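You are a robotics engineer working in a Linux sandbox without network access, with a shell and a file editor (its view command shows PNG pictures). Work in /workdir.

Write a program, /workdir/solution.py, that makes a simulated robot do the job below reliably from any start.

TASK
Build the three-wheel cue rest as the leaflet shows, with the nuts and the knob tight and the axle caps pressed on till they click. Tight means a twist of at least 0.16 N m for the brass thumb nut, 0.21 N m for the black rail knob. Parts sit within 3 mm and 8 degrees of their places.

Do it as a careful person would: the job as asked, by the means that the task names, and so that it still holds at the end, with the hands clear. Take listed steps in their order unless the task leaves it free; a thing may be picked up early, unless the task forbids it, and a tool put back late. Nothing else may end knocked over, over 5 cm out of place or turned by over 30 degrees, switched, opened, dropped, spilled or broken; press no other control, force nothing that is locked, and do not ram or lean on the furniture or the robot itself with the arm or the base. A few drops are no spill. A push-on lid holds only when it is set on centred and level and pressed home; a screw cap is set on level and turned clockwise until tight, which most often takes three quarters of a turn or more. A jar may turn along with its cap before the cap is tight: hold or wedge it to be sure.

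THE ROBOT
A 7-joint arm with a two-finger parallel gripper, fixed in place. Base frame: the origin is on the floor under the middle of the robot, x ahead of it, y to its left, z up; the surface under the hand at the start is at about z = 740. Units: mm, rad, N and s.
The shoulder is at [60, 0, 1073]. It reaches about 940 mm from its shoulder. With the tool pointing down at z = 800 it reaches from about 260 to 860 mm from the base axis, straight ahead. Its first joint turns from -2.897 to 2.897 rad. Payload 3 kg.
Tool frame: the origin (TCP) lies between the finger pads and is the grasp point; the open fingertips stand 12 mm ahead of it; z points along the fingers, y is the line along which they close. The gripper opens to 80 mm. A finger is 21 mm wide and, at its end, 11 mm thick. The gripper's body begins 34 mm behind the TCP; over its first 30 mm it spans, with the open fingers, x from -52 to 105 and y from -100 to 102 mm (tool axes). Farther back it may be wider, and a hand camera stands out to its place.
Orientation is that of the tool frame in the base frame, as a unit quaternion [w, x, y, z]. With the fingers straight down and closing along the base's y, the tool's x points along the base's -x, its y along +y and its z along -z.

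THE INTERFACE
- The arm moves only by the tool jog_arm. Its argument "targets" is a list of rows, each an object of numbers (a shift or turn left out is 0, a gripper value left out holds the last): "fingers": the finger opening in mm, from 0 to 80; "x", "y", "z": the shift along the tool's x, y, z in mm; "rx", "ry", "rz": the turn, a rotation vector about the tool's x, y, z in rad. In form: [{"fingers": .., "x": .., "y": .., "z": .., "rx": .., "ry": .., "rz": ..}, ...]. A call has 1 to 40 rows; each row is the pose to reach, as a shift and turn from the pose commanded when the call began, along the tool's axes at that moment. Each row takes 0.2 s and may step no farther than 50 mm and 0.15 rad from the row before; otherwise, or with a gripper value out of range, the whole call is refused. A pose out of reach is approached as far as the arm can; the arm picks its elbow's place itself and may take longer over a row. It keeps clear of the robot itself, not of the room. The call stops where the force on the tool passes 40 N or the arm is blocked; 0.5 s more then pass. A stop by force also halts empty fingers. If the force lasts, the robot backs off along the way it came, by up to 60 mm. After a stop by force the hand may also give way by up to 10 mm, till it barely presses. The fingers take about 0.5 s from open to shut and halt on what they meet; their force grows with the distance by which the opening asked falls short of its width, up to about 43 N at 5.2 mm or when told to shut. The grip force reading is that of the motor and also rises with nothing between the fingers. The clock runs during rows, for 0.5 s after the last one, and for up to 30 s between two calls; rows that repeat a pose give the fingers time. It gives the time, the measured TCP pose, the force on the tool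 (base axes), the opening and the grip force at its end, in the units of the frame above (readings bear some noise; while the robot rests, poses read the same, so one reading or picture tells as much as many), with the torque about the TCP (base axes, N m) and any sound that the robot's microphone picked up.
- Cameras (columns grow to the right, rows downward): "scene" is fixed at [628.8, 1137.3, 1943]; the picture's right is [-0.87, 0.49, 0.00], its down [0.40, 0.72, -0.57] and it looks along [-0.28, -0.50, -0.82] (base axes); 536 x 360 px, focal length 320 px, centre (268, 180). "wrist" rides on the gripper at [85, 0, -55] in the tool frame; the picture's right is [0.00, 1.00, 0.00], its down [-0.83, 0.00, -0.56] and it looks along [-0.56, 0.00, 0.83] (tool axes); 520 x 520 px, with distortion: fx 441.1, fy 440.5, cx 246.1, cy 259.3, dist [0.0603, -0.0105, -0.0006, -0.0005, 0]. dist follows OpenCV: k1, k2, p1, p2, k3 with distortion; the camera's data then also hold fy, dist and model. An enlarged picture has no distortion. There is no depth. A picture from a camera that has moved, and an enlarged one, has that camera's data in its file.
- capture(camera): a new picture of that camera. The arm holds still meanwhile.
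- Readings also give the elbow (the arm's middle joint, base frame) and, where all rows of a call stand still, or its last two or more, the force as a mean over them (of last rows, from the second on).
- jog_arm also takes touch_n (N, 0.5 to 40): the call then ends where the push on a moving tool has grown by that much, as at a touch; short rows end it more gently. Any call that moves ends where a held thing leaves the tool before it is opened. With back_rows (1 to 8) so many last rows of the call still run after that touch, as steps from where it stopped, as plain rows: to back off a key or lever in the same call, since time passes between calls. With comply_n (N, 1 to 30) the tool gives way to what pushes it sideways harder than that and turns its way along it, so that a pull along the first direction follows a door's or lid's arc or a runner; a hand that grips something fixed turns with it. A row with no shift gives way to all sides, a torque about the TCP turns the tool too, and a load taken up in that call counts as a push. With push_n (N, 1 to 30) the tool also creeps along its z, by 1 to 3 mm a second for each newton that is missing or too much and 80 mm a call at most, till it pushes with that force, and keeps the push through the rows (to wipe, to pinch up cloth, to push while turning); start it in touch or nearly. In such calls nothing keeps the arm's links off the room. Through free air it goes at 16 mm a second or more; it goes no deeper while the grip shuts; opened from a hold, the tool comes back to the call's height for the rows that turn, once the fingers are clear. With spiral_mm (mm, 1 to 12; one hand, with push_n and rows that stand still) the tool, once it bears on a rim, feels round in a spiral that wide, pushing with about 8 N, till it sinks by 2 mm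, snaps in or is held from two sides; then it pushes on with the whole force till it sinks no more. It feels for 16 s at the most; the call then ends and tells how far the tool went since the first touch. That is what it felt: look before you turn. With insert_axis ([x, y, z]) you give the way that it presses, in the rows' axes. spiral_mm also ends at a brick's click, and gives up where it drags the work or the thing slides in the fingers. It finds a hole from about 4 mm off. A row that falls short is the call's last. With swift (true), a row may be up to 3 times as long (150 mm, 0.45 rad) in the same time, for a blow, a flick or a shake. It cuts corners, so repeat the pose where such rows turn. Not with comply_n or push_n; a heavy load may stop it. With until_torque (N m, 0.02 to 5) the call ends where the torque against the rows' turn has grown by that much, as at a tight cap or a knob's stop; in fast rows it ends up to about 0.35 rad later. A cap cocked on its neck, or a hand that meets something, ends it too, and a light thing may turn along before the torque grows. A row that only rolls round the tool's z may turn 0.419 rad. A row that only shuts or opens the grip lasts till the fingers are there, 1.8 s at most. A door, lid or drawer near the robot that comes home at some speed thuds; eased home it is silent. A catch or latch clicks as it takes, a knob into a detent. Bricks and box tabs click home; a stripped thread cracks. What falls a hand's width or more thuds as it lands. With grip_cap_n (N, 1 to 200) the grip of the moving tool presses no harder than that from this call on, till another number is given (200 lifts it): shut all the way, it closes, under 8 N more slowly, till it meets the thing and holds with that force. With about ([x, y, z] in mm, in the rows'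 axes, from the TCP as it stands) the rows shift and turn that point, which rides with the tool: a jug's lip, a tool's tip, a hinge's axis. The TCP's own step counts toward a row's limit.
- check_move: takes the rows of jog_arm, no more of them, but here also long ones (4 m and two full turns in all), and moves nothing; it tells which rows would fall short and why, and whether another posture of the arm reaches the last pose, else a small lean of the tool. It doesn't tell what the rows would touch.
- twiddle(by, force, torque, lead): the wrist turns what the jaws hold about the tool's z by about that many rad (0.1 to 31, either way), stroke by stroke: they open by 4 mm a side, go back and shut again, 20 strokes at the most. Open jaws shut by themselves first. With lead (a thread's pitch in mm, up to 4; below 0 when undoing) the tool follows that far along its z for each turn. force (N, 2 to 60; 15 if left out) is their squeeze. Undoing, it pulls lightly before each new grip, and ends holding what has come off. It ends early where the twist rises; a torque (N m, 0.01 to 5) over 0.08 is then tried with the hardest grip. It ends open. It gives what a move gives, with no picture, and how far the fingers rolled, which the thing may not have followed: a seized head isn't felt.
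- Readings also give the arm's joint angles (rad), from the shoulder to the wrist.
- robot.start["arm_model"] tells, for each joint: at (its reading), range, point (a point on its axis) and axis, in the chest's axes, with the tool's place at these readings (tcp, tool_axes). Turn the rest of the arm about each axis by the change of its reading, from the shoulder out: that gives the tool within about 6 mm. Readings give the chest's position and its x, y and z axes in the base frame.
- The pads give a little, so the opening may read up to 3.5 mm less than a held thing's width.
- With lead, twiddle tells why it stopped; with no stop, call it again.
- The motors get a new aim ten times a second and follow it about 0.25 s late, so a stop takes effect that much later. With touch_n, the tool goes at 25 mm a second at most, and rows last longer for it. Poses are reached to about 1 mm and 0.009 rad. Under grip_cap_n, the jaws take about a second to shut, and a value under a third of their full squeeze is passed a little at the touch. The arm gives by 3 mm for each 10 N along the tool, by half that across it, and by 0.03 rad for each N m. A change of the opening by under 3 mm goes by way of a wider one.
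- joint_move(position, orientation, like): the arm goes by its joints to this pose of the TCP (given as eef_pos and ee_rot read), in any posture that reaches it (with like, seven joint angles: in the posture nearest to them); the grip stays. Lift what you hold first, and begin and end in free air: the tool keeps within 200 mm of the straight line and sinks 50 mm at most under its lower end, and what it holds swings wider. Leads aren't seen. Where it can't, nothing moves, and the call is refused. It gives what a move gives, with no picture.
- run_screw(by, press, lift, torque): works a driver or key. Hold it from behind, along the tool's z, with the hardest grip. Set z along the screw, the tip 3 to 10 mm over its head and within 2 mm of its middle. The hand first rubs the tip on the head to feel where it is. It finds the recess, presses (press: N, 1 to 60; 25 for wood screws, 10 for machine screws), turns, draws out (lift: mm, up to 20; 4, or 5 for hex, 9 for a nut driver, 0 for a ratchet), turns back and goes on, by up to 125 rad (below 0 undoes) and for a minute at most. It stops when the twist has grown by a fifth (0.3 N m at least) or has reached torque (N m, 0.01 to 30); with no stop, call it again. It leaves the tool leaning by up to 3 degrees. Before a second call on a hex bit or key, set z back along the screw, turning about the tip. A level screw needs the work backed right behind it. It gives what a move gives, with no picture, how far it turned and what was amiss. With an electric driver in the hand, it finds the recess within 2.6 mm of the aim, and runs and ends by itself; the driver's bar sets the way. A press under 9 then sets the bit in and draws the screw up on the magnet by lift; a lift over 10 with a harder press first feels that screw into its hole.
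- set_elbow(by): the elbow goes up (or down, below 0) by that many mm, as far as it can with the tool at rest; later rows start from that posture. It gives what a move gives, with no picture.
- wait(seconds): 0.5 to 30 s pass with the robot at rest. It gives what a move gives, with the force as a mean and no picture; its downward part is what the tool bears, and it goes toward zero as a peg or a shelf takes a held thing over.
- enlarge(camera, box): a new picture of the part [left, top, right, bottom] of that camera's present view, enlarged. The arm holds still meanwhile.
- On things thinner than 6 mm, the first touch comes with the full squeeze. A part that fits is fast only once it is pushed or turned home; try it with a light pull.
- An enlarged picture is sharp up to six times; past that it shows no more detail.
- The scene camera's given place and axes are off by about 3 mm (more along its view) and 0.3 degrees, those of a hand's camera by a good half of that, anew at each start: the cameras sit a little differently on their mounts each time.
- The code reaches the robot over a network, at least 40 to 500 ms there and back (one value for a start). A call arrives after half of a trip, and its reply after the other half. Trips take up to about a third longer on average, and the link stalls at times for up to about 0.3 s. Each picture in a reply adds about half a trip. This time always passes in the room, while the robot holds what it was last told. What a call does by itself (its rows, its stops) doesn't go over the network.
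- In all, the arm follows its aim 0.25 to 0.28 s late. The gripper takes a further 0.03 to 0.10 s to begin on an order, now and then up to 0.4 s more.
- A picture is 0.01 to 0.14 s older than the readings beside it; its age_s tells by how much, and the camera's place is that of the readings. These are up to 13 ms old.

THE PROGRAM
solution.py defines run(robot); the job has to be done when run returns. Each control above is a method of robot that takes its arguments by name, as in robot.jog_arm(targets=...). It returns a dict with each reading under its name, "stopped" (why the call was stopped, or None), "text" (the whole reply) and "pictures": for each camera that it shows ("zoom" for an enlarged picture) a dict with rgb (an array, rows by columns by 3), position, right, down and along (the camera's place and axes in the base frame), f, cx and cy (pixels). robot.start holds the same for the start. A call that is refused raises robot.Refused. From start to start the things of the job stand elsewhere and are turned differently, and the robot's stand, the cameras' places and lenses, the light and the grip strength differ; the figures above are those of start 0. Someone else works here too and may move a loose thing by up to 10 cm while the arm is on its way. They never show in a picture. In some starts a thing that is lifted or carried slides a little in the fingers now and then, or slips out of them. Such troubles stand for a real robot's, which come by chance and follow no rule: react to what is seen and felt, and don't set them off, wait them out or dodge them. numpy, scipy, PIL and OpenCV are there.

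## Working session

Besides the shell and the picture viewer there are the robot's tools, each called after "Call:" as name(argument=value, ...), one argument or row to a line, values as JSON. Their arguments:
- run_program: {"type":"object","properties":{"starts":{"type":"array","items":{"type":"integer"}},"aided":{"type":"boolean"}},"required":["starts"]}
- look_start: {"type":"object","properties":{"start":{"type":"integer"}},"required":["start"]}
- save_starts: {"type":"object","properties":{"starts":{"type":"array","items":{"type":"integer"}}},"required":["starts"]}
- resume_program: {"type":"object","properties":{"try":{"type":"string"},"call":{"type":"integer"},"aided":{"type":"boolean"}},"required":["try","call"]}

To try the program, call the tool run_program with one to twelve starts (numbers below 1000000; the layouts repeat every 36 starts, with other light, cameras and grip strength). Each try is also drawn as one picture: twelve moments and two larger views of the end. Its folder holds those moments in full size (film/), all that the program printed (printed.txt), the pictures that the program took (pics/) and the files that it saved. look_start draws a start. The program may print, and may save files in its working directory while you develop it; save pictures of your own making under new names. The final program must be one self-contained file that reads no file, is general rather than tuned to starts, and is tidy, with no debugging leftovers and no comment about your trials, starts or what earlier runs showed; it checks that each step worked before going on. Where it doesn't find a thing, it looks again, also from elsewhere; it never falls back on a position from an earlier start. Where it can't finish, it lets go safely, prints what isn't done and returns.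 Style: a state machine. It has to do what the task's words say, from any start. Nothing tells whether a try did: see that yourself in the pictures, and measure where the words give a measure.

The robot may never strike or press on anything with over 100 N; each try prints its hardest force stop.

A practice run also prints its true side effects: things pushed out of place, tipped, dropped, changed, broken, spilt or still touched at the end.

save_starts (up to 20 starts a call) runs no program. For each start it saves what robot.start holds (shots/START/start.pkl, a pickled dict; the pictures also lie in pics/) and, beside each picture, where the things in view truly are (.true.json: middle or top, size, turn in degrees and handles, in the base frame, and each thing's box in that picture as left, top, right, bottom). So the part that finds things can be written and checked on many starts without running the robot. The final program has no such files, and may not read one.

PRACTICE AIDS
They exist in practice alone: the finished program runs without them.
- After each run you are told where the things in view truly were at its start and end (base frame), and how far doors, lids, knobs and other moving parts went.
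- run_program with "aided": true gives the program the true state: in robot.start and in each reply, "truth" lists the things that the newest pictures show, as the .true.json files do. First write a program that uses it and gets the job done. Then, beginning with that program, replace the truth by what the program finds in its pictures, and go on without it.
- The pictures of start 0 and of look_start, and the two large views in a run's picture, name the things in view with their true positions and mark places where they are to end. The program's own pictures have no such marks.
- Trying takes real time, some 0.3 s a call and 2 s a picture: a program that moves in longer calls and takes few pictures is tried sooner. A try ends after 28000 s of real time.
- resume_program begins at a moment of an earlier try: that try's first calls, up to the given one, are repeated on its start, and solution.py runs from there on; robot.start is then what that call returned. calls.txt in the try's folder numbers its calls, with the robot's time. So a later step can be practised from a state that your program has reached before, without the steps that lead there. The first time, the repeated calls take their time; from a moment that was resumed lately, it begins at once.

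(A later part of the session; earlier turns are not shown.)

```bash
cd /workdir && ls -la . src dev && wc -l src/*.py && cat src/00* src/10* src/20* src/25*
```

```text
.:
total 96
drwxr-xr-x  9 agent agent  4096 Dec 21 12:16 .
drwxr-xr-x 22 root  root   4096 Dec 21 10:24 ..
drwxr-xr-x  2 agent agent  4096 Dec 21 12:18 dev
drwxr-xr-x  2 agent agent  4096 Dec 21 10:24 pics
drwxr-xr-x 33 agent agent  4096 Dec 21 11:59 runs
drwxr-xr-x 22 agent agent  4096 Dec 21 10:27 shots
-rw-r--r--  1 agent agent 53378 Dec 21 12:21 solution.py
drwxr-xr-x  2 agent agent  4096 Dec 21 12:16 src
drwxr-xr-x  3 agent agent  4096 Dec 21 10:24 start0
drwxr-xr-x  3 agent agent  4096 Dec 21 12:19 tmp

dev:
total 132
drwxr-xr-x 2 agent agent  4096 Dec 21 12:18 .
drwxr-xr-x 9 agent agent  4096 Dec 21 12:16 ..
-rw-r--r-- 1 agent agent   233 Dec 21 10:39 build.py
-rw-r--r-- 1 agent agent  1992 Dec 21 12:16 common.py
-rw-r--r-- 1 agent agent  4095 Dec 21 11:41 e_data.py
-rw-r--r-- 1 agent agent  2081 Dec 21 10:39 e_geom.py
-rw-r--r-- 1 agent agent  1098 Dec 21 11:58 e_hand.py
-rw-r--r-- 1 agent agent  5938 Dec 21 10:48 e_phys.py
-rw-r--r-- 1 agent agent  1600 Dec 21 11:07 e_screw.py
-rw-r--r-- 1 agent agent  1057 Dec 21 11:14 e_screw2.py
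-rw-r--r-- 1 agent agent  1181 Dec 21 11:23 e_screw3.py
-rw-r--r-- 1 agent agent   644 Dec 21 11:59 e_touch.py
-rw-r--r-- 1 agent agent 53378 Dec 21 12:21 lib.py
-rw-r--r-- 1 agent agent  1205 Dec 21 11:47 t_cal.py
-rw-r--r-- 1 agent agent  2618 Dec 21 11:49 t_col.py
-rw-r--r-- 1 agent agent   757 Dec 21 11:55 t_mos.py
-rw-r--r-- 1 agent agent  2160 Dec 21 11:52 t_search.py
-rw-r--r-- 1 agent agent  2598 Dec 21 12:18 t_spot.py
-rw-r--r-- 1 agent agent  2317 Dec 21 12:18 t_spot2.py

src:
total 76
drwxr-xr-x 2 agent agent 4096 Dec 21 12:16 .
drwxr-xr-x 9 agent agent 4096 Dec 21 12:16 ..
-rw-r--r-- 1 agent agent 2211 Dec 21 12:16 10_geometry.py
-rw-r--r-- 1 agent agent 5630 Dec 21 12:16 20_shapes.py
-rw-r--r-- 1 agent agent 8018 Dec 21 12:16 25_models.py
-rw-r--r-- 1 agent agent 7676 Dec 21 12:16 30_view.py
-rw-r--r-- 1 agent agent 5034 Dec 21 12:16 35_search.py
-rw-r--r-- 1 agent agent 5054 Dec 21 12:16 50_arm.py
-rw-r--r-- 1 agent agent 3744 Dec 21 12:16 55_eyes.py
-rw-r--r-- 1 agent agent 9529 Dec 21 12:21 60_finding.py
-rw-r--r-- 1 agent agent 6482 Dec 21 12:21 65_bench.py
   97 src/10_geometry.py
  119 src/20_shapes.py
  155 src/25_models.py
  170 src/30_view.py
   95 src/35_search.py
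  123 src/50_arm.py
   78 src/55_eyes.py
  184 src/60_finding.py
  132 src/65_bench.py
 1153 total
import heapq
from collections import Counter, namedtuple
from functools import cached_property

import cv2
import numpy as np
from numpy.lib.stride_tricks import sliding_window_view
from scipy.linalg import block_diag
from scipy.spatial.transform import Rotation

UP = np.array([0.0, 0.0, 1.0])
FREE = 1e6


# ---------------------------------------------------------------- geometry

def unit(v):
    v = np.asarray(v, float)
    return v / np.maximum(np.linalg.norm(v, axis=-1, keepdims=True), 1e-12)


def grid(*axes):
    return np.stack(np.meshgrid(*axes, indexing="ij"), -1).reshape(-1, len(axes))


def turn(vector):
    return Rotation.from_rotvec(vector).as_matrix()


def turn_vector(R):
    return Rotation.from_matrix(R).as_rotvec()


def turn_between(a, b):
    """The smallest rotation that takes the unit vector a to b."""
    axis = np.cross(a, b)
    if np.linalg.norm(axis) < 1e-9:
        axis = np.cross(a, [1.0, 0.0, 0.0] if abs(a[0]) < 0.9 else [0.0, 1.0, 0.0])
    return turn(unit(axis) * np.arccos(np.clip(np.dot(a, b), -1, 1)))


def pose(R=None, p=(0, 0, 0)):
    T = np.eye(4)
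    if R is not None:
        T[:3, :3] = R
    T[:3, 3] = p
    return T


def inverse(T):
    return pose(T[:3, :3].T, -T[:3, :3].T @ T[:3, 3])


def apply(T, points):
    return np.asarray(points, float) @ T[:3, :3].T + T[:3, 3]


def shifted(T, by):
    return pose(T[:3, :3], T[:3, 3] + by)


def nudged(T, step):
    """T after a shift and a turn (six numbers) along its own axes."""
    return T @ pose(turn(step[3:6]), step[:3])


def difference(A, B):
    """The shift and turn that take A to B, along the axes of A."""
    D = inverse(A) @ B
    return np.r_[D[:3, 3], turn_vector(D[:3, :3])]


def distance(A, B):
    return float(np.linalg.norm(A[:3, 3] - B[:3, 3]))


def wrap(angle, low=-np.pi):
    return (angle - low) % (2 * np.pi) + low


def heading(angle):
    return np.array([np.cos(angle), np.sin(angle), 0.0])


def bearing(v):
    return float(np.arctan2(v[1], v[0]))


def slant(axis):
    """The angle between an axis and the vertical."""
    return float(np.arccos(np.clip(axis[2], -1, 1)))


def ramp(value, low, high):
    return np.clip((value - low) / (high - low), 0, 1)


# ---------------------------------------------------------------- shapes
# A shape is a list of bodies. A body tells which points lie inside it and where an
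# eye at a given place sees its edges, as rows of: point, direction, slack (mm).

def straight_edge(a, b, gap, slack=0.0):
    a, b = np.asarray(a, float), np.asarray(b, float)
    count = max(2, int(np.linalg.norm(b - a) / gap))
    s = (np.arange(count)[:, None] + 0.5) / count
    return np.c_[a + (b - a) * s, np.tile(unit(b - a), (count, 1)), np.full(count, slack)]


def round_edge(radius, centre, gap, slack=0.0, arc=(0.0, 2 * np.pi)):
    count = max(3, int(radius * (arc[1] - arc[0]) / gap))
    a = arc[0] + (arc[1] - arc[0]) * (np.arange(count) + 0.5) / count
    out = np.c_[np.cos(a), np.sin(a), 0 * a]
    return np.c_[out * radius + centre, np.cross(UP, out), np.full(count, slack)]


class Turned:
    """A body of revolution about z. Profile and bore are lists of (radius, z), bottom up;
    rings are its visible circles (radius, z, slack), walls its sides (radius, z, z, slack)."""

    def __init__(self, profile, rings, walls=(), bore=(), at=(0, 0, 0), gap=1.2):
        self.profile, self.bore = np.array(profile, float), np.array(bore, float)
        self.walls, self.at, self.gap = walls, np.array(at, float), gap
        self.rings = np.vstack([round_edge(r, self.at + UP * z, gap, slack) for r, z, slack in rings])

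    def inside(self, points, skin):
        q = points - self.at
        r, z = np.hypot(q[..., 0], q[..., 1]), q[..., 2]
        within = (z > self.profile[0, 1] + skin) & (z < self.profile[-1, 1] - skin)
        within &= r < np.interp(z, self.profile[:, 1], self.profile[:, 0]) - skin
        if len(self.bore):
            within &= r > np.interp(z, self.bore[:, 1], self.bore[:, 0]) + skin
        return within

    def edges(self, eye):
        found = [self.rings]
        to_eye = eye - self.at
        away = np.hypot(to_eye[0], to_eye[1])
        for r, low, high, slack in self.walls:
            if away > 3 * r:
                for side in (-1, 1):
                    foot = self.at + r * heading(bearing(to_eye) + side * np.arccos(r / away))
                    found.append(straight_edge(foot + UP * low, foot + UP * high, self.gap * 0.7, slack))
        return np.vstack(found)

    def surface(self):
        lines = [np.linspace(a, b, 2 + int(np.linalg.norm(b - a) / 1.5))
                 for a, b in zip(self.profile, self.profile[1:])]
        lines += [np.c_[np.linspace(1, r, int(r)), np.full(int(r), z)] for r, z in self.profile[[0, -1]]]
        points = np.vstack([round_edge(r, self.at + UP * z, 1.5)[:, :3] for r, z in np.vstack(lines)])
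        return points[self.inside(points, -0.05)]


class Block:
    """A box with upright holes, each given as (x, half length, half width, corner radius)."""

    def __init__(self, size, at=(0, 0, 0), holes=(), gap=2.5, slack=0.1, feet=True, yaw=0.0):
        self.half, self.place, self.holes = np.array(size) / 2, pose(turn(UP * yaw), at), holes
        corners = grid((-1, 1), (-1, 1), (-1, 1))
        lines = [straight_edge(a * self.half, b * self.half, gap, slack)
                 for a in corners for b in corners if (b - a).sum() == 2 and (b >= a).all() and (feet or b[2] > 0)]
        for x, length, width, r in holes:
            for z in (-self.half[2], self.half[2]):
                for k, (sx, sy) in enumerate(((1, 1), (-1, 1), (-1, -1), (1, -1))):
                    centre = [x + sx * (length - r), sy * (width - r), z]
                    lines.append(round_edge(r, centre, gap / 2, slack, (k * np.pi / 2, (k + 1) * np.pi / 2)))
                for y in (-width, width) if length > r else ():
                    lines.append(straight_edge([x - length + r, y, z], [x + length - r, y, z], gap / 2, slack))
        lines = np.vstack(lines)
        self.lines = np.c_[apply(self.place, lines[:, :3]), lines[:, 3:6] @ self.place[:3, :3].T, lines[:, 6]]

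    def inside(self, points, skin):
        q = apply(inverse(self.place), points)
        within = (np.abs(q) < self.half - skin).all(-1)
        for x, length, width, r in self.holes:
            within &= np.hypot(np.maximum(np.abs(q[..., 0] - x) - length + r, 0),
                               np.maximum(np.abs(q[..., 1]) - width + r, 0)) > r + skin
        return within

    def edges(self, eye):
        return self.lines

    def surface(self):
        points = grid(*[np.linspace(-h, h, 2 + int(2 * h / 1.5)) for h in self.half])
        points = apply(self.place, points[(np.abs(points) > self.half - 1e-6).any(1)])
        return points[self.inside(points, -0.05)]


class Shape:
    STEPS = np.array([0.5, 1, 1.6, 2.4, 3.4, 4.6, 6, 8, 10, 13, 16, 20, 25, 31, 38])[:, None, None]

    def __init__(self, *bodies):
        self.bodies = bodies

    @cached_property
    def surface(self):
        return np.vstack([b.surface() for b in self.bodies])

    @cached_property
    def radius(self):
        return np.linalg.norm(self.surface, axis=1).max()

    def inside(self, points, skin=0.0):
        return np.any([b.inside(points, skin) for b in self.bodies], axis=0)

    def edges(self, eye):
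        """The edge rows that the shape itself doesn't hide from the eye."""
        rows = np.vstack([b.edges(eye) for b in self.bodies])
        sight = rows[:, :3] + unit(eye - rows[:, :3]) * self.STEPS
        return rows[~self.inside(sight, 0.1).any(0)]


def peg(radius, height, tip, bevel, at, gap=1.0):
    return Turned([(radius, 0), (radius, height - bevel), (tip, height)], [(tip, height, 0.05)],
                  [(radius, 1, height - bevel, 0.1)], at=at, gap=gap)


# ---------------------------------------------------------------- the kit

TABLE, BOARD, POSTS, PLATE = 740.0, 749.0, 757.0, 761.0     # heights of the tops
SPOKES = (np.pi, np.pi / 3, -np.pi / 3)
STUD_RADIUS, STUD_LENGTH = 80.0, 23.0
RAIL = np.array([111.0, 0.0, 14.1])                         # the foot of the rail stud
SLOT_X, AXLE_X, AXLE_LENGTH = 21.8, -29.1, 25.0             # along a slide arm


def peg(radius, height, tip, bevel, at):
    return Turned([(radius, 0), (radius, height - bevel), (tip, height)], [(tip, height, 0.05)],
                  [(radius, 1, height - bevel, 0.1)], at=at, gap=1.0)


def holed(radius, z, bevel):
    """The two circles of a hole's bevelled mouth in a face at z."""
    return [(radius + bevel, z, 0.0), (radius, z - np.sign(z) * bevel, 0.0)]


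def both_faces(rings):
    return rings + [(r, -z, slack) for r, z, slack in rings]


def bevelled_bore(radius, half, bevel):
    return [(radius + bevel, -half), (radius, bevel - half), (radius, half - bevel), (radius + bevel, half)]


def hand_nut(radius, flute, collar, shoulder, half, bore):
    """A fluted head on a round collar, with a threaded bore."""
    mean = radius - flute
    rings = [(mean - 0.5, half, flute), (mean, half - 0.7, flute), (mean, shoulder, flute), (collar, 0.1 - half, 0.15)]
    return Shape(Turned([(collar, -half), (collar, shoulder), (mean, shoulder), (mean, half - 0.7), (mean - 0.5, half)],
                        rings + both_faces(holed(bore, half, 0.5)),
                        [(radius - flute / 3, shoulder, half - 0.7, flute * 0.7), (collar, -half, shoulder, 0.05)],
                        bevelled_bore(bore, half, 0.5)))


def cue_rest_frame():
    """Its origin is the middle of the plate's top; x points to the rail block."""
    plate = Turned([(99.8, -12), (99.8, -1), (99, 0)], [(98.9, 0, 0.3), (99.6, -1, 0.3), (26.6, 0, 0.2)],
                   bore=[(26.2, -12), (26.2, -1), (26.6, 0)], gap=4)
    block = Block((32.1, 109.5, 26), (RAIL[0], 0, RAIL[2] - 13), slack=0.25, feet=False)
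    studs = [peg(2.95, STUD_LENGTH, 1.96, 1, STUD_RADIUS * heading(a)) for a in SPOKES]
    pins = [peg(3.05, 7.5, 1.6, 1.3, RAIL + [0, y, 0]) for y in (-38, 38)]
    ribs = [Block((36, 3.8, 4), turn(UP * a) @ [76, y, 2], slack=0.35, gap=3, feet=False, yaw=a)
            for a in SPOKES for y in (-12.6, 12.6)]
    return Shape(plate, block, peg(3.95, STUD_LENGTH, 2.9, 1, RAIL), *studs, *pins, *ribs)


FRAME = cue_rest_frame()

# The board's origin is the middle of its top; it has the frame's axes.
BOARD_SIZE = np.array([280, 700])
FRAME_ON_BOARD = pose(None, (-21.6, 0, PLATE - BOARD))
SLAB = Shape(Block((*BOARD_SIZE, 9), (0, 0, -4.5), gap=6, slack=0.3, feet=False))
POST_PLACES = np.array([(x, 160, 0) for x in (-87, -27, 33)])
FITTINGS = Shape(*[peg(7, POSTS - BOARD, 6.9, 0.1, at) for at in POST_PLACES],
                 *[peg(7, 11, 6.9, 0.1, (-98, y, 0)) for y in (-76.5, 76.5)],
                 *[Block((33, 16, 16), (88.5, y, 8)) for y in (-63, 63)], Block((14, 50, 16), (112, 0, 8)))
TABLE_FRONT = -183
LABEL = np.array([(-136, 227), (-123, 337)])

# The leaflet's origin is the middle of its foot; it leans back along x.
LEAFLET_WIDTH, LEAFLET_DEPTH, LEAFLET_HEIGHT = 420, 134, 265


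# A hold is a line of contact (middle, direction, half length) on each of two faces. These lie
# `width` apart along `normal`, or all round if that is None. The fingertips pass the middle by `depth`.
Hold = namedtuple("Hold", "middle along half normal width depth cost")
X, Y = np.eye(3)[:2]


def round_hold(z, half, width, depth):
    return [Hold((0, 0, z), UP, half, None, width, depth, 0.0)]


def flat_holds(width, places):
    return [Hold((x, 0, 0), UP, 5, Y, width, 3.0, cost) for x, cost in places]


class Kind:
    """A kind of part. `rise`: how far above its seat it meets its peg. `drop`: how far above its seat
    it may be let go. `lean`: how far it may lean in the hand. `turns`: how it may be turned on its
    seat. `thread`: the pitch, the run from the first turn to the seat, and the torques to try for."""

    def __init__(self, name, shape, holds, rise, drop=0.0, lean=0.3, turns=24, two_sided=False, thread=None):
        self.name, self.shape, self.holds = name, shape, holds
        self.rise, self.drop, self.lean, self.turns = rise, drop, lean, turns
        self.two_sided, self.thread, self.long = two_sided, thread, turns <= 2

    def plain(self, T, up=UP):
        """The same pose, with a two-sided part's axis on the side of `up` and a round part's spin left out."""
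        if self.two_sided and T[:3, 2] @ up < 0:
            T = T @ pose(turn(X * np.pi))
        return T if self.long else pose(turn_between(UP, T[:3, 2]), T[:3, 3])

    def bottom(self, T):
        return float(apply(T, self.shape.surface)[:, 2].min())


Thread = namedtuple("Thread", "pitch run torques")

ARM = Kind("slide arm",
           Shape(Block((79.8, 19.7, 10), holes=[(SLOT_X, 5.8, 3.7, 2.6)]),
                 peg(3.97, AXLE_LENGTH, 2.8, 1.2, (AXLE_X, 0, 5))),
           flat_holds(20, ((-12, 0), (-22, 0.5), (4, 0.2), (22, 0.8)))
           + [Hold((AXLE_X, 0, 21), UP, 8, None, 8, 5.0, 2.5)],
           rise=23, drop=1.0, turns=1)
BAR = Kind("clamp bar",
           Shape(Block((99.7, 21.8, 10), holes=[(x, r, r, r) for x, r in ((-38, 3.85), (0, 4.85), (38, 3.85))])),
           flat_holds(22, ((0, 0), (-16, 0.4), (16, 0.4), (-32, 1.2), (32, 1.2)))
           + [Hold((0, 0, 0), Y, 11, UP, 10, -3.0, 1.0)],
           rise=23, drop=1.5, turns=2, two_sided=True)
WASHER = Kind("washer",
              Shape(Turned([(9.95, -1), (9.95, 1)], both_faces([(9.85, 0.95, 0.1)] + holed(3.4, 1, 0.3)),
                           bore=bevelled_bore(3.4, 1, 0.3))),
              round_hold(0, 1, 20, 2.8), rise=13, drop=5.0, two_sided=True)
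SPACER = Kind("spacer",
              Shape(Turned([(7.5, -4), (7.5, 4)], both_faces([(7.35, 3.95, 0.1)] + holed(4.4, 4, 0.5)),
                           [(7.5, -3.7, 3.7, 0.0)], bevelled_bore(4.4, 4, 0.5), gap=1.0)),
              round_hold(0, 4, 15, 2.4), rise=25, drop=3.0, two_sided=True)
WHEEL = Kind("wheel",
             Shape(Turned([(11.5, -5), (13, -3.5), (13, 3.5), (11.5, 5)],
                          both_faces([(13, 3.5, 0.0), (11.5, 5, 0.0), (8.5, 5, 0.05)] + holed(4.4, 5, 0.6)),
                          [(13, -3.5, 3.5, 0.0)], bevelled_bore(4.4, 5, 0.6))),
             round_hold(0, 3.5, 26, 3.3), rise=17, drop=3.0, two_sided=True)
CAP = Kind("axle cap",
           Shape(Turned([(7.5, -5.5), (7.5, 4), (6.8, 4.8), (2, 5.5)],
                        [(7.4, -5.45, 0.1), (6.8, 4.8, 0.1), (4.2, -5.5, 0.2)], [(7.5, -5.3, 4, 0.0)],
                        [(4.2, -5.5), (4.2, 2), (-1, 2.1)], gap=0.8)),
           round_hold(-0.7, 4.7, 15, 2.0), rise=7, lean=0.1)
NUT = Kind("thumb nut", hand_nut(13.0, 0.3, 8.05, -1.2, 7.5, 3.4), round_hold(3.1, 4.2, 26, 6.5),
           rise=11, lean=0.15, thread=Thread(1.0, 5.5, (0.24, 0.20)))
KNOB = Kind("rail knob", hand_nut(17.0, 0.8, 8.9, -2.3, 9.5, 4.4), round_hold(3.6, 5.8, 34, 6.5),
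            rise=13, lean=0.15, thread=Thread(1.25, 8.0, (0.30, 0.26)))


class Step:
    """One part of the leaflet and its seat: on the frame, or on the part of an earlier step."""

    def __init__(self, kind, seat, base=None):
        self.kind, self.seat, self.base = kind, seat, base
        self.fitted = None      # the part's pose on the frame, once it is there


def leaflet_steps():
    spokes = [pose(turn(UP * a), STUD_RADIUS * heading(a)) for a in SPOKES]
    arms = [Step(ARM, spoke @ pose(None, (-SLOT_X, 0, 5))) for spoke in spokes]
    on_studs = [Step(kind, shifted(spoke, UP * z)) for kind, z in ((WASHER, 11), (NUT, 19.5)) for spoke in spokes]
    on_axles = [Step(kind, pose(None, (AXLE_X, 0, z)), arm)
                for kind, z in ((SPACER, 9), (WHEEL, 18), (CAP, 29.2)) for arm in arms]
    on_rail = [Step(kind, pose(turn(UP * np.pi / 2), RAIL + UP * z)) for kind, z in ((BAR, 5), (KNOB, 19.5))]
    return arms + on_studs + on_axles + on_rail

cat: 'src/00*': No such file or directory
```

```bash
cd /workdir && cat src/30* src/35*
```

```text
# ---------------------------------------------------------------- pictures and edge fitting

class Mount:
    """The hand camera's place on the tool: as the robot gives it, and the error in that."""

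    def __init__(self, given):
        self.given, self.error, self.scale = given, np.eye(4), 1.0

    @property
    def true(self):
        return self.given @ self.error


def camera_pose(picture):
    axes = np.array([picture["right"], picture["down"], picture["along"]], float).T
    return pose(Rotation.from_matrix(axes).as_matrix(), picture["position"])


class View:
    """A picture without distortion, with its camera and its edges."""

    def __init__(self, picture, mount, opening):
        self.rgb, self.mount, self.opening = np.asarray(picture["rgb"]), mount, opening
        self.given = camera_pose(picture)
        self.focal, self.centre = picture["f"], np.array([picture["cx"], picture["cy"]], float)
        self.size = np.array(self.rgb.shape[1::-1])
        smooth = cv2.GaussianBlur(np.log(self.rgb.astype(np.float32) + 20), (0, 0), 1.1)
        gx, gy = (cv2.Sobel(smooth, cv2.CV_32F, *d, scale=1 / 8) for d in ((1, 0), (0, 1)))
        self.tensor = np.dstack([(a * b).mean(2) for a, b in ((gx, gx), (gx, gy), (gy, gy))])
        self.faint = 0.008 + 2 * float(np.sqrt(np.median(self.tensor[..., 0] + self.tensor[..., 2])))

    @property
    def camera(self):
        return self.given @ self.mount.error

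    @property
    def tool(self):
        return self.given @ inverse(self.mount.given)

    @property
    def f(self):
        return self.focal * self.mount.scale

    def project(self, points):
        q = apply(inverse(self.camera), points)
        return q[..., :2] / np.maximum(q[..., 2:], 1.0) * self.f + self.centre

    def rays(self, pixels):
        q = (np.asarray(pixels, float) - self.centre) / self.f
        return unit(np.concatenate([q, np.ones_like(q[..., :1])], -1)) @ self.camera[:3, :3].T

    def on_plane(self, pixels, z):
        eye, d = self.camera[:3, 3], self.rays(pixels)
        return eye + d * ((z - eye[2]) / np.minimum(d[..., 2:], -1e-3))

    def homography(self, origin):
        """Takes (column, line) of the level grid of 1 mm that starts at origin to pixels."""
        K = np.array([[self.f, 0, self.centre[0]], [0, self.f, self.centre[1]], [0, 0, 1]])
        return K @ (inverse(self.camera) @ origin)[:3, [1, 0, 3]]

    def from_grid(self, image, origin):
        return cv2.warpPerspective(image, self.homography(origin), tuple(self.size))

    def to_grid(self, image, origin, size):
        return cv2.warpPerspective(image, self.homography(origin), (int(size[1]), int(size[0])),
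                                   flags=cv2.INTER_LINEAR | cv2.WARP_INVERSE_MAP)

    def shows(self, pixels, border=2):
        return ((pixels > border) & (pixels < self.size - 1 - border)).all(-1)

    def clarity(self, J, nx, ny, strict=3.0):
        """How clear (0 to 1) an edge with this normal is where the gradients' products are J."""
        across = J[..., 0] * nx * nx + 2 * J[..., 1] * nx * ny + J[..., 2] * ny * ny
        e = np.sqrt(np.maximum(across - strict * (J[..., 0] + J[..., 2] - across), 0))
        return e / (e + self.faint)

    def strength(self, pixels, normals):
        J = cv2.remap(self.tensor, pixels.astype(np.float32), None, cv2.INTER_LINEAR)
        return self.clarity(J, normals[:, :1], normals[:, 1:])


class Outline:
    """The visible edge points of a shape at a pose, as one view shows them."""

    def __init__(self, view, shape, T, hidden=None):
        self.view = view
        in_camera = inverse(view.camera) @ T
        rows = shape.edges(inverse(in_camera)[:3, 3])
        q = apply(in_camera, rows[:, :3])
        along = rows[:, 3:6] @ in_camera[:3, :3].T
        flat = q[:, :2] / q[:, 2:]
        run = along[:, :2] - flat * along[:, 2:]
        pixels = flat * view.f + view.centre
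        keep = view.shows(pixels) & (np.linalg.norm(run, axis=1) > 0.25)
        if hidden:
            keep &= ~hidden(view, apply(T, rows[:, :3]))
        self.local, self.slack, self.q, self.pixels = rows[keep, :3], rows[keep, 6], q[keep], pixels[keep]
        self.length = np.minimum(np.linalg.norm(run[keep], axis=1), 1)
        self.normals = unit(run[keep, ::-1] * [-1, 1])
        self.outward = (self.normals * flat[keep]).sum(1)
        self.planes = np.c_[self.normals, -self.outward]
        self.pixel = self.q[:, 2] / view.f
        planes = self.planes @ in_camera[:3, :3]
        self.jacobian = np.c_[planes, np.cross(self.local, planes)]

    def match(self, reach):
        """For each point: how far off (mm) the likeliest edge lies, its trust and the spread."""
        spread = np.sqrt(reach ** 2 + self.slack ** 2 + (0.6 * self.pixel) ** 2)
        if not len(spread):
            return spread, spread, spread
        half = int(2.5 * (spread / self.pixel).max()) + 2
        steps = np.arange(-half, half + 1.0)
        e = self.view.strength(self.pixels[:, None] + self.normals[:, None] * steps[:, None], self.normals)
        before, here, after = e[:, :-2], e[:, 1:-1], e[:, 2:]
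        off = (steps[1:-1] + 0.5 * (after - before) / np.maximum(2 * here - before - after, 1e-6))
        off *= self.pixel[:, None]
        trust = ((here > before) & (here >= after)) * here ** 2 * np.exp(-0.5 * (off / spread[:, None]) ** 2)
        best = np.arange(len(e)), trust.argmax(1)
        return np.where(trust[best] > 0, off[best], 0.0), trust[best], spread


def normal_equations(jacobian, off, trust, spread):
    weight = trust / spread ** 2
    return jacobian.T @ (jacobian * weight[:, None]), jacobian.T @ (weight * off)


def fit(shape, T, views, reaches, hidden=None, prior=None):
    """Draws the shape's pose onto the edges in the views. A prior is a function of the pose
    that gives further equations (jacobian, misses), each scaled to a spread of one."""
    for reach in reaches:
        A, b = np.diag([1, 1, 1, 100, 100, 100]) / (2 * reach + 0.5) ** 2, np.zeros(6)
        for view in views:
            outline = Outline(view, shape, T, hidden)
            dA, db = normal_equations(outline.jacobian, *outline.match(reach))
            A, b = A + dA / 4, b + db / 4
        if prior:
            jacobian, misses = prior(T)
            A, b = A + jacobian.T @ jacobian, b + jacobian.T @ misses
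        T = nudged(T, np.linalg.solve(A, b))
    return T


def agreement(shape, T, views, hidden=None, reach=0.15):
    """The share of the shape's edges that each view bears out."""
    shares = []
    for view in views:
        outline = Outline(view, shape, T, hidden)
        shares.append((outline.match(reach)[1] * outline.length).sum() / (outline.length.sum() + 8))
    return np.array(shares)


def calibrate(mount, shape, T, views, reaches, prior):
    """Fits the shape's pose together with the error of the camera's mount and lens."""
    stiffness = 1 / np.array([2, 2, 3.5, 0.004, 0.004, 0.004, 0.002]) ** 2
    for reach in reaches:
        jacobian, misses = prior(T)
        A = block_diag(jacobian.T @ jacobian, np.diag(stiffness))
        b = np.r_[jacobian.T @ misses,
                  -stiffness * np.r_[mount.error[:3, 3], turn_vector(mount.error[:3, :3]), mount.scale - 1]]
        for view in views:
            o = Outline(view, shape, T)
            jacobian = np.c_[o.jacobian, -o.planes, -np.cross(o.q, o.planes), o.outward * o.q[:, 2]]
            dA, db = normal_equations(jacobian, *o.match(reach))
            A, b = A + dA / 4, b + db / 4
        step = np.linalg.solve(A, b)
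        T, mount.error = nudged(T, step[:6]), nudged(mount.error, step[6:12])
        mount.scale += step[12]
    return T


def anchor(T0, axes, spreads):
    """A prior that holds a pose near T0: the spreads are for shifts along and turns about the axes."""
    def equations(T):
        jacobian = np.kron(np.eye(2), axes.T @ T[:3, :3])
        misses = np.r_[axes.T @ (T0[:3, 3] - T[:3, 3]), axes.T @ turn_vector(T0[:3, :3] @ T[:3, :3].T)]
        return jacobian / np.array(spreads)[:, None], misses / spreads
    return equations


def level(T0):
    """A prior for a thing that lies flat at a known height."""
    return anchor(T0, np.eye(3), [FREE, FREE, 0.02, 0.0005, 0.0005, FREE])


def narrowing(reach, last=0.12):
    """Reaches for a fit that starts this far off."""
    return np.geomspace(reach, last, 3 + int(2.2 * np.log(reach / last)))


class EdgeField:
    """A view's edges by direction, in cells of about `grain` mm, for scoring an outline at many places."""
    WAYS = 8

    def __init__(self, view, places, grain):
        self.view, self.middle = view, places.mean(0)
        self.cell = max(1.0, grain * view.f / apply(inverse(view.camera), self.middle)[2])
        shifts = np.round((view.project(places) - view.project(self.middle)) / self.cell).astype(int)
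        reach = np.abs(shifts).max()
        self.shifts, layers = shifts + reach, []
        for angle in np.arange(self.WAYS) * np.pi / self.WAYS:
            layer = view.clarity(view.tensor, np.cos(angle), np.sin(angle), 1.5).astype(np.float32) ** 2
            layer = cv2.dilate(layer, np.ones((int(self.cell / 2) * 2 + 1,) * 2, np.uint8))
            layer = cv2.resize(layer, None, fx=1 / self.cell, fy=1 / self.cell, interpolation=cv2.INTER_AREA)
            layers.append(np.pad(layer - 0.3, reach + 1))
        self.windows = sliding_window_view(np.array(layers), (2 * reach + 1,) * 2, axis=(1, 2))

    def scores(self, shape, R, hidden):
        outline = Outline(self.view, shape, pose(R, self.middle), hidden)
        way = np.round(np.arctan2(*outline.normals.T[::-1]) / np.pi * self.WAYS).astype(int) % self.WAYS
        column, line = ((outline.pixels + 0.5) / self.cell + 1).astype(int).T
        total = np.tensordot(outline.length.astype(np.float32), self.windows[way, line, column], 1)
        return total[self.shifts[:, 1], self.shifts[:, 0]]


def merit(shape, T, views, hidden=None):
    """How much edge the views bear out, less a charge for the edges that they don't."""
    outlines = [Outline(view, shape, T, hidden) for view in views]
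    return sum(((o.match(0.15)[1] - 0.22) * o.length).sum() for o in outlines)


def search(shape, views, turns, places, hidden, prior=None, grain=0.7, floor=-FREE):
    """The pose that suits the views best, sought from these orientations and places, above the floor."""
    fields = [EdgeField(view, places, grain) for view in views]
    seeds = []
    for R in turns:
        scores = sum(field.scores(shape, R, hidden) for field in fields)
        scores[places[:, 2] + (shape.surface @ R[2]).min() < floor] = -FREE
        seeds.append((scores.max(), pose(R, places[scores.argmax()])))
    seeds.sort(key=lambda seed: -seed[0])
    fits = [fit(shape, T, views, narrowing(1.3 * grain, 0.2), hidden, prior) for _, T in seeds[:10]]
    return fit(shape, max(fits, key=lambda T: merit(shape, T, views, hidden)), views, narrowing(0.3), hidden, prior)


def orientations(kind, yaw):
    """Every way that a part may lie; a long one points along yaw, one way or the other."""
    if kind.long:
        rolls = (0, 0.35, -0.35, 0.7, -0.7, 1.57) + (() if kind.two_sided else (-1.57, 1.95, -1.95, 3.14))
        return [Rotation.from_euler("ZYX", [yaw + end + off, pitch, roll]).as_matrix()
                for end in ((0,) if kind.two_sided else (0, np.pi))
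                for off in (0, 0.12, -0.12) for pitch in (0, 0.2, -0.2) for roll in rolls]
    return [turn(heading(a) * tilt) for tilt in np.linspace(0, np.pi, 13)[:7 if kind.two_sided else 13]
            for a in np.linspace(0, 2 * np.pi, max(1, round(22 * np.sin(tilt))), endpoint=False)]


def rested(kind, T, views, hidden):
    """The pose lying flat on its support, if the views allow that, else the pose as it is."""
    flat = pose(turn_between(T[:3, 2], UP * np.sign(T[2, 2])) @ T[:3, :3], T[:3, 3])
    gaps = np.array([TABLE, BOARD, POSTS, PLATE]) - kind.bottom(flat)
    gap = gaps[np.abs(gaps).argmin()]
    if abs(T[2, 2]) < np.cos(0.25) or abs(gap) > 2.5:
        return T
    flat = shifted(flat, UP * gap)
    flat = fit(kind.shape, flat, views, narrowing(0.8), hidden, level(flat))
    return flat if merit(kind.shape, flat, views, hidden) > 0.9 * merit(kind.shape, T, views, hidden) else T


def locate(kind, views, near, hidden):
    """The pose of a loose part that was spotted at `near`."""
    span = np.arange(-9, 10.0)
    places = grid(span + near[0, 3], span + near[1, 3], np.arange(TABLE + 1, PLATE + 16))
    T = search(kind.shape, views, orientations(kind, bearing(near[:3, 0])), places, hidden,
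               grain=1.0 if kind.long else 0.7, floor=TABLE - 2.5)
    return kind.plain(rested(kind, T, views, hidden))
```

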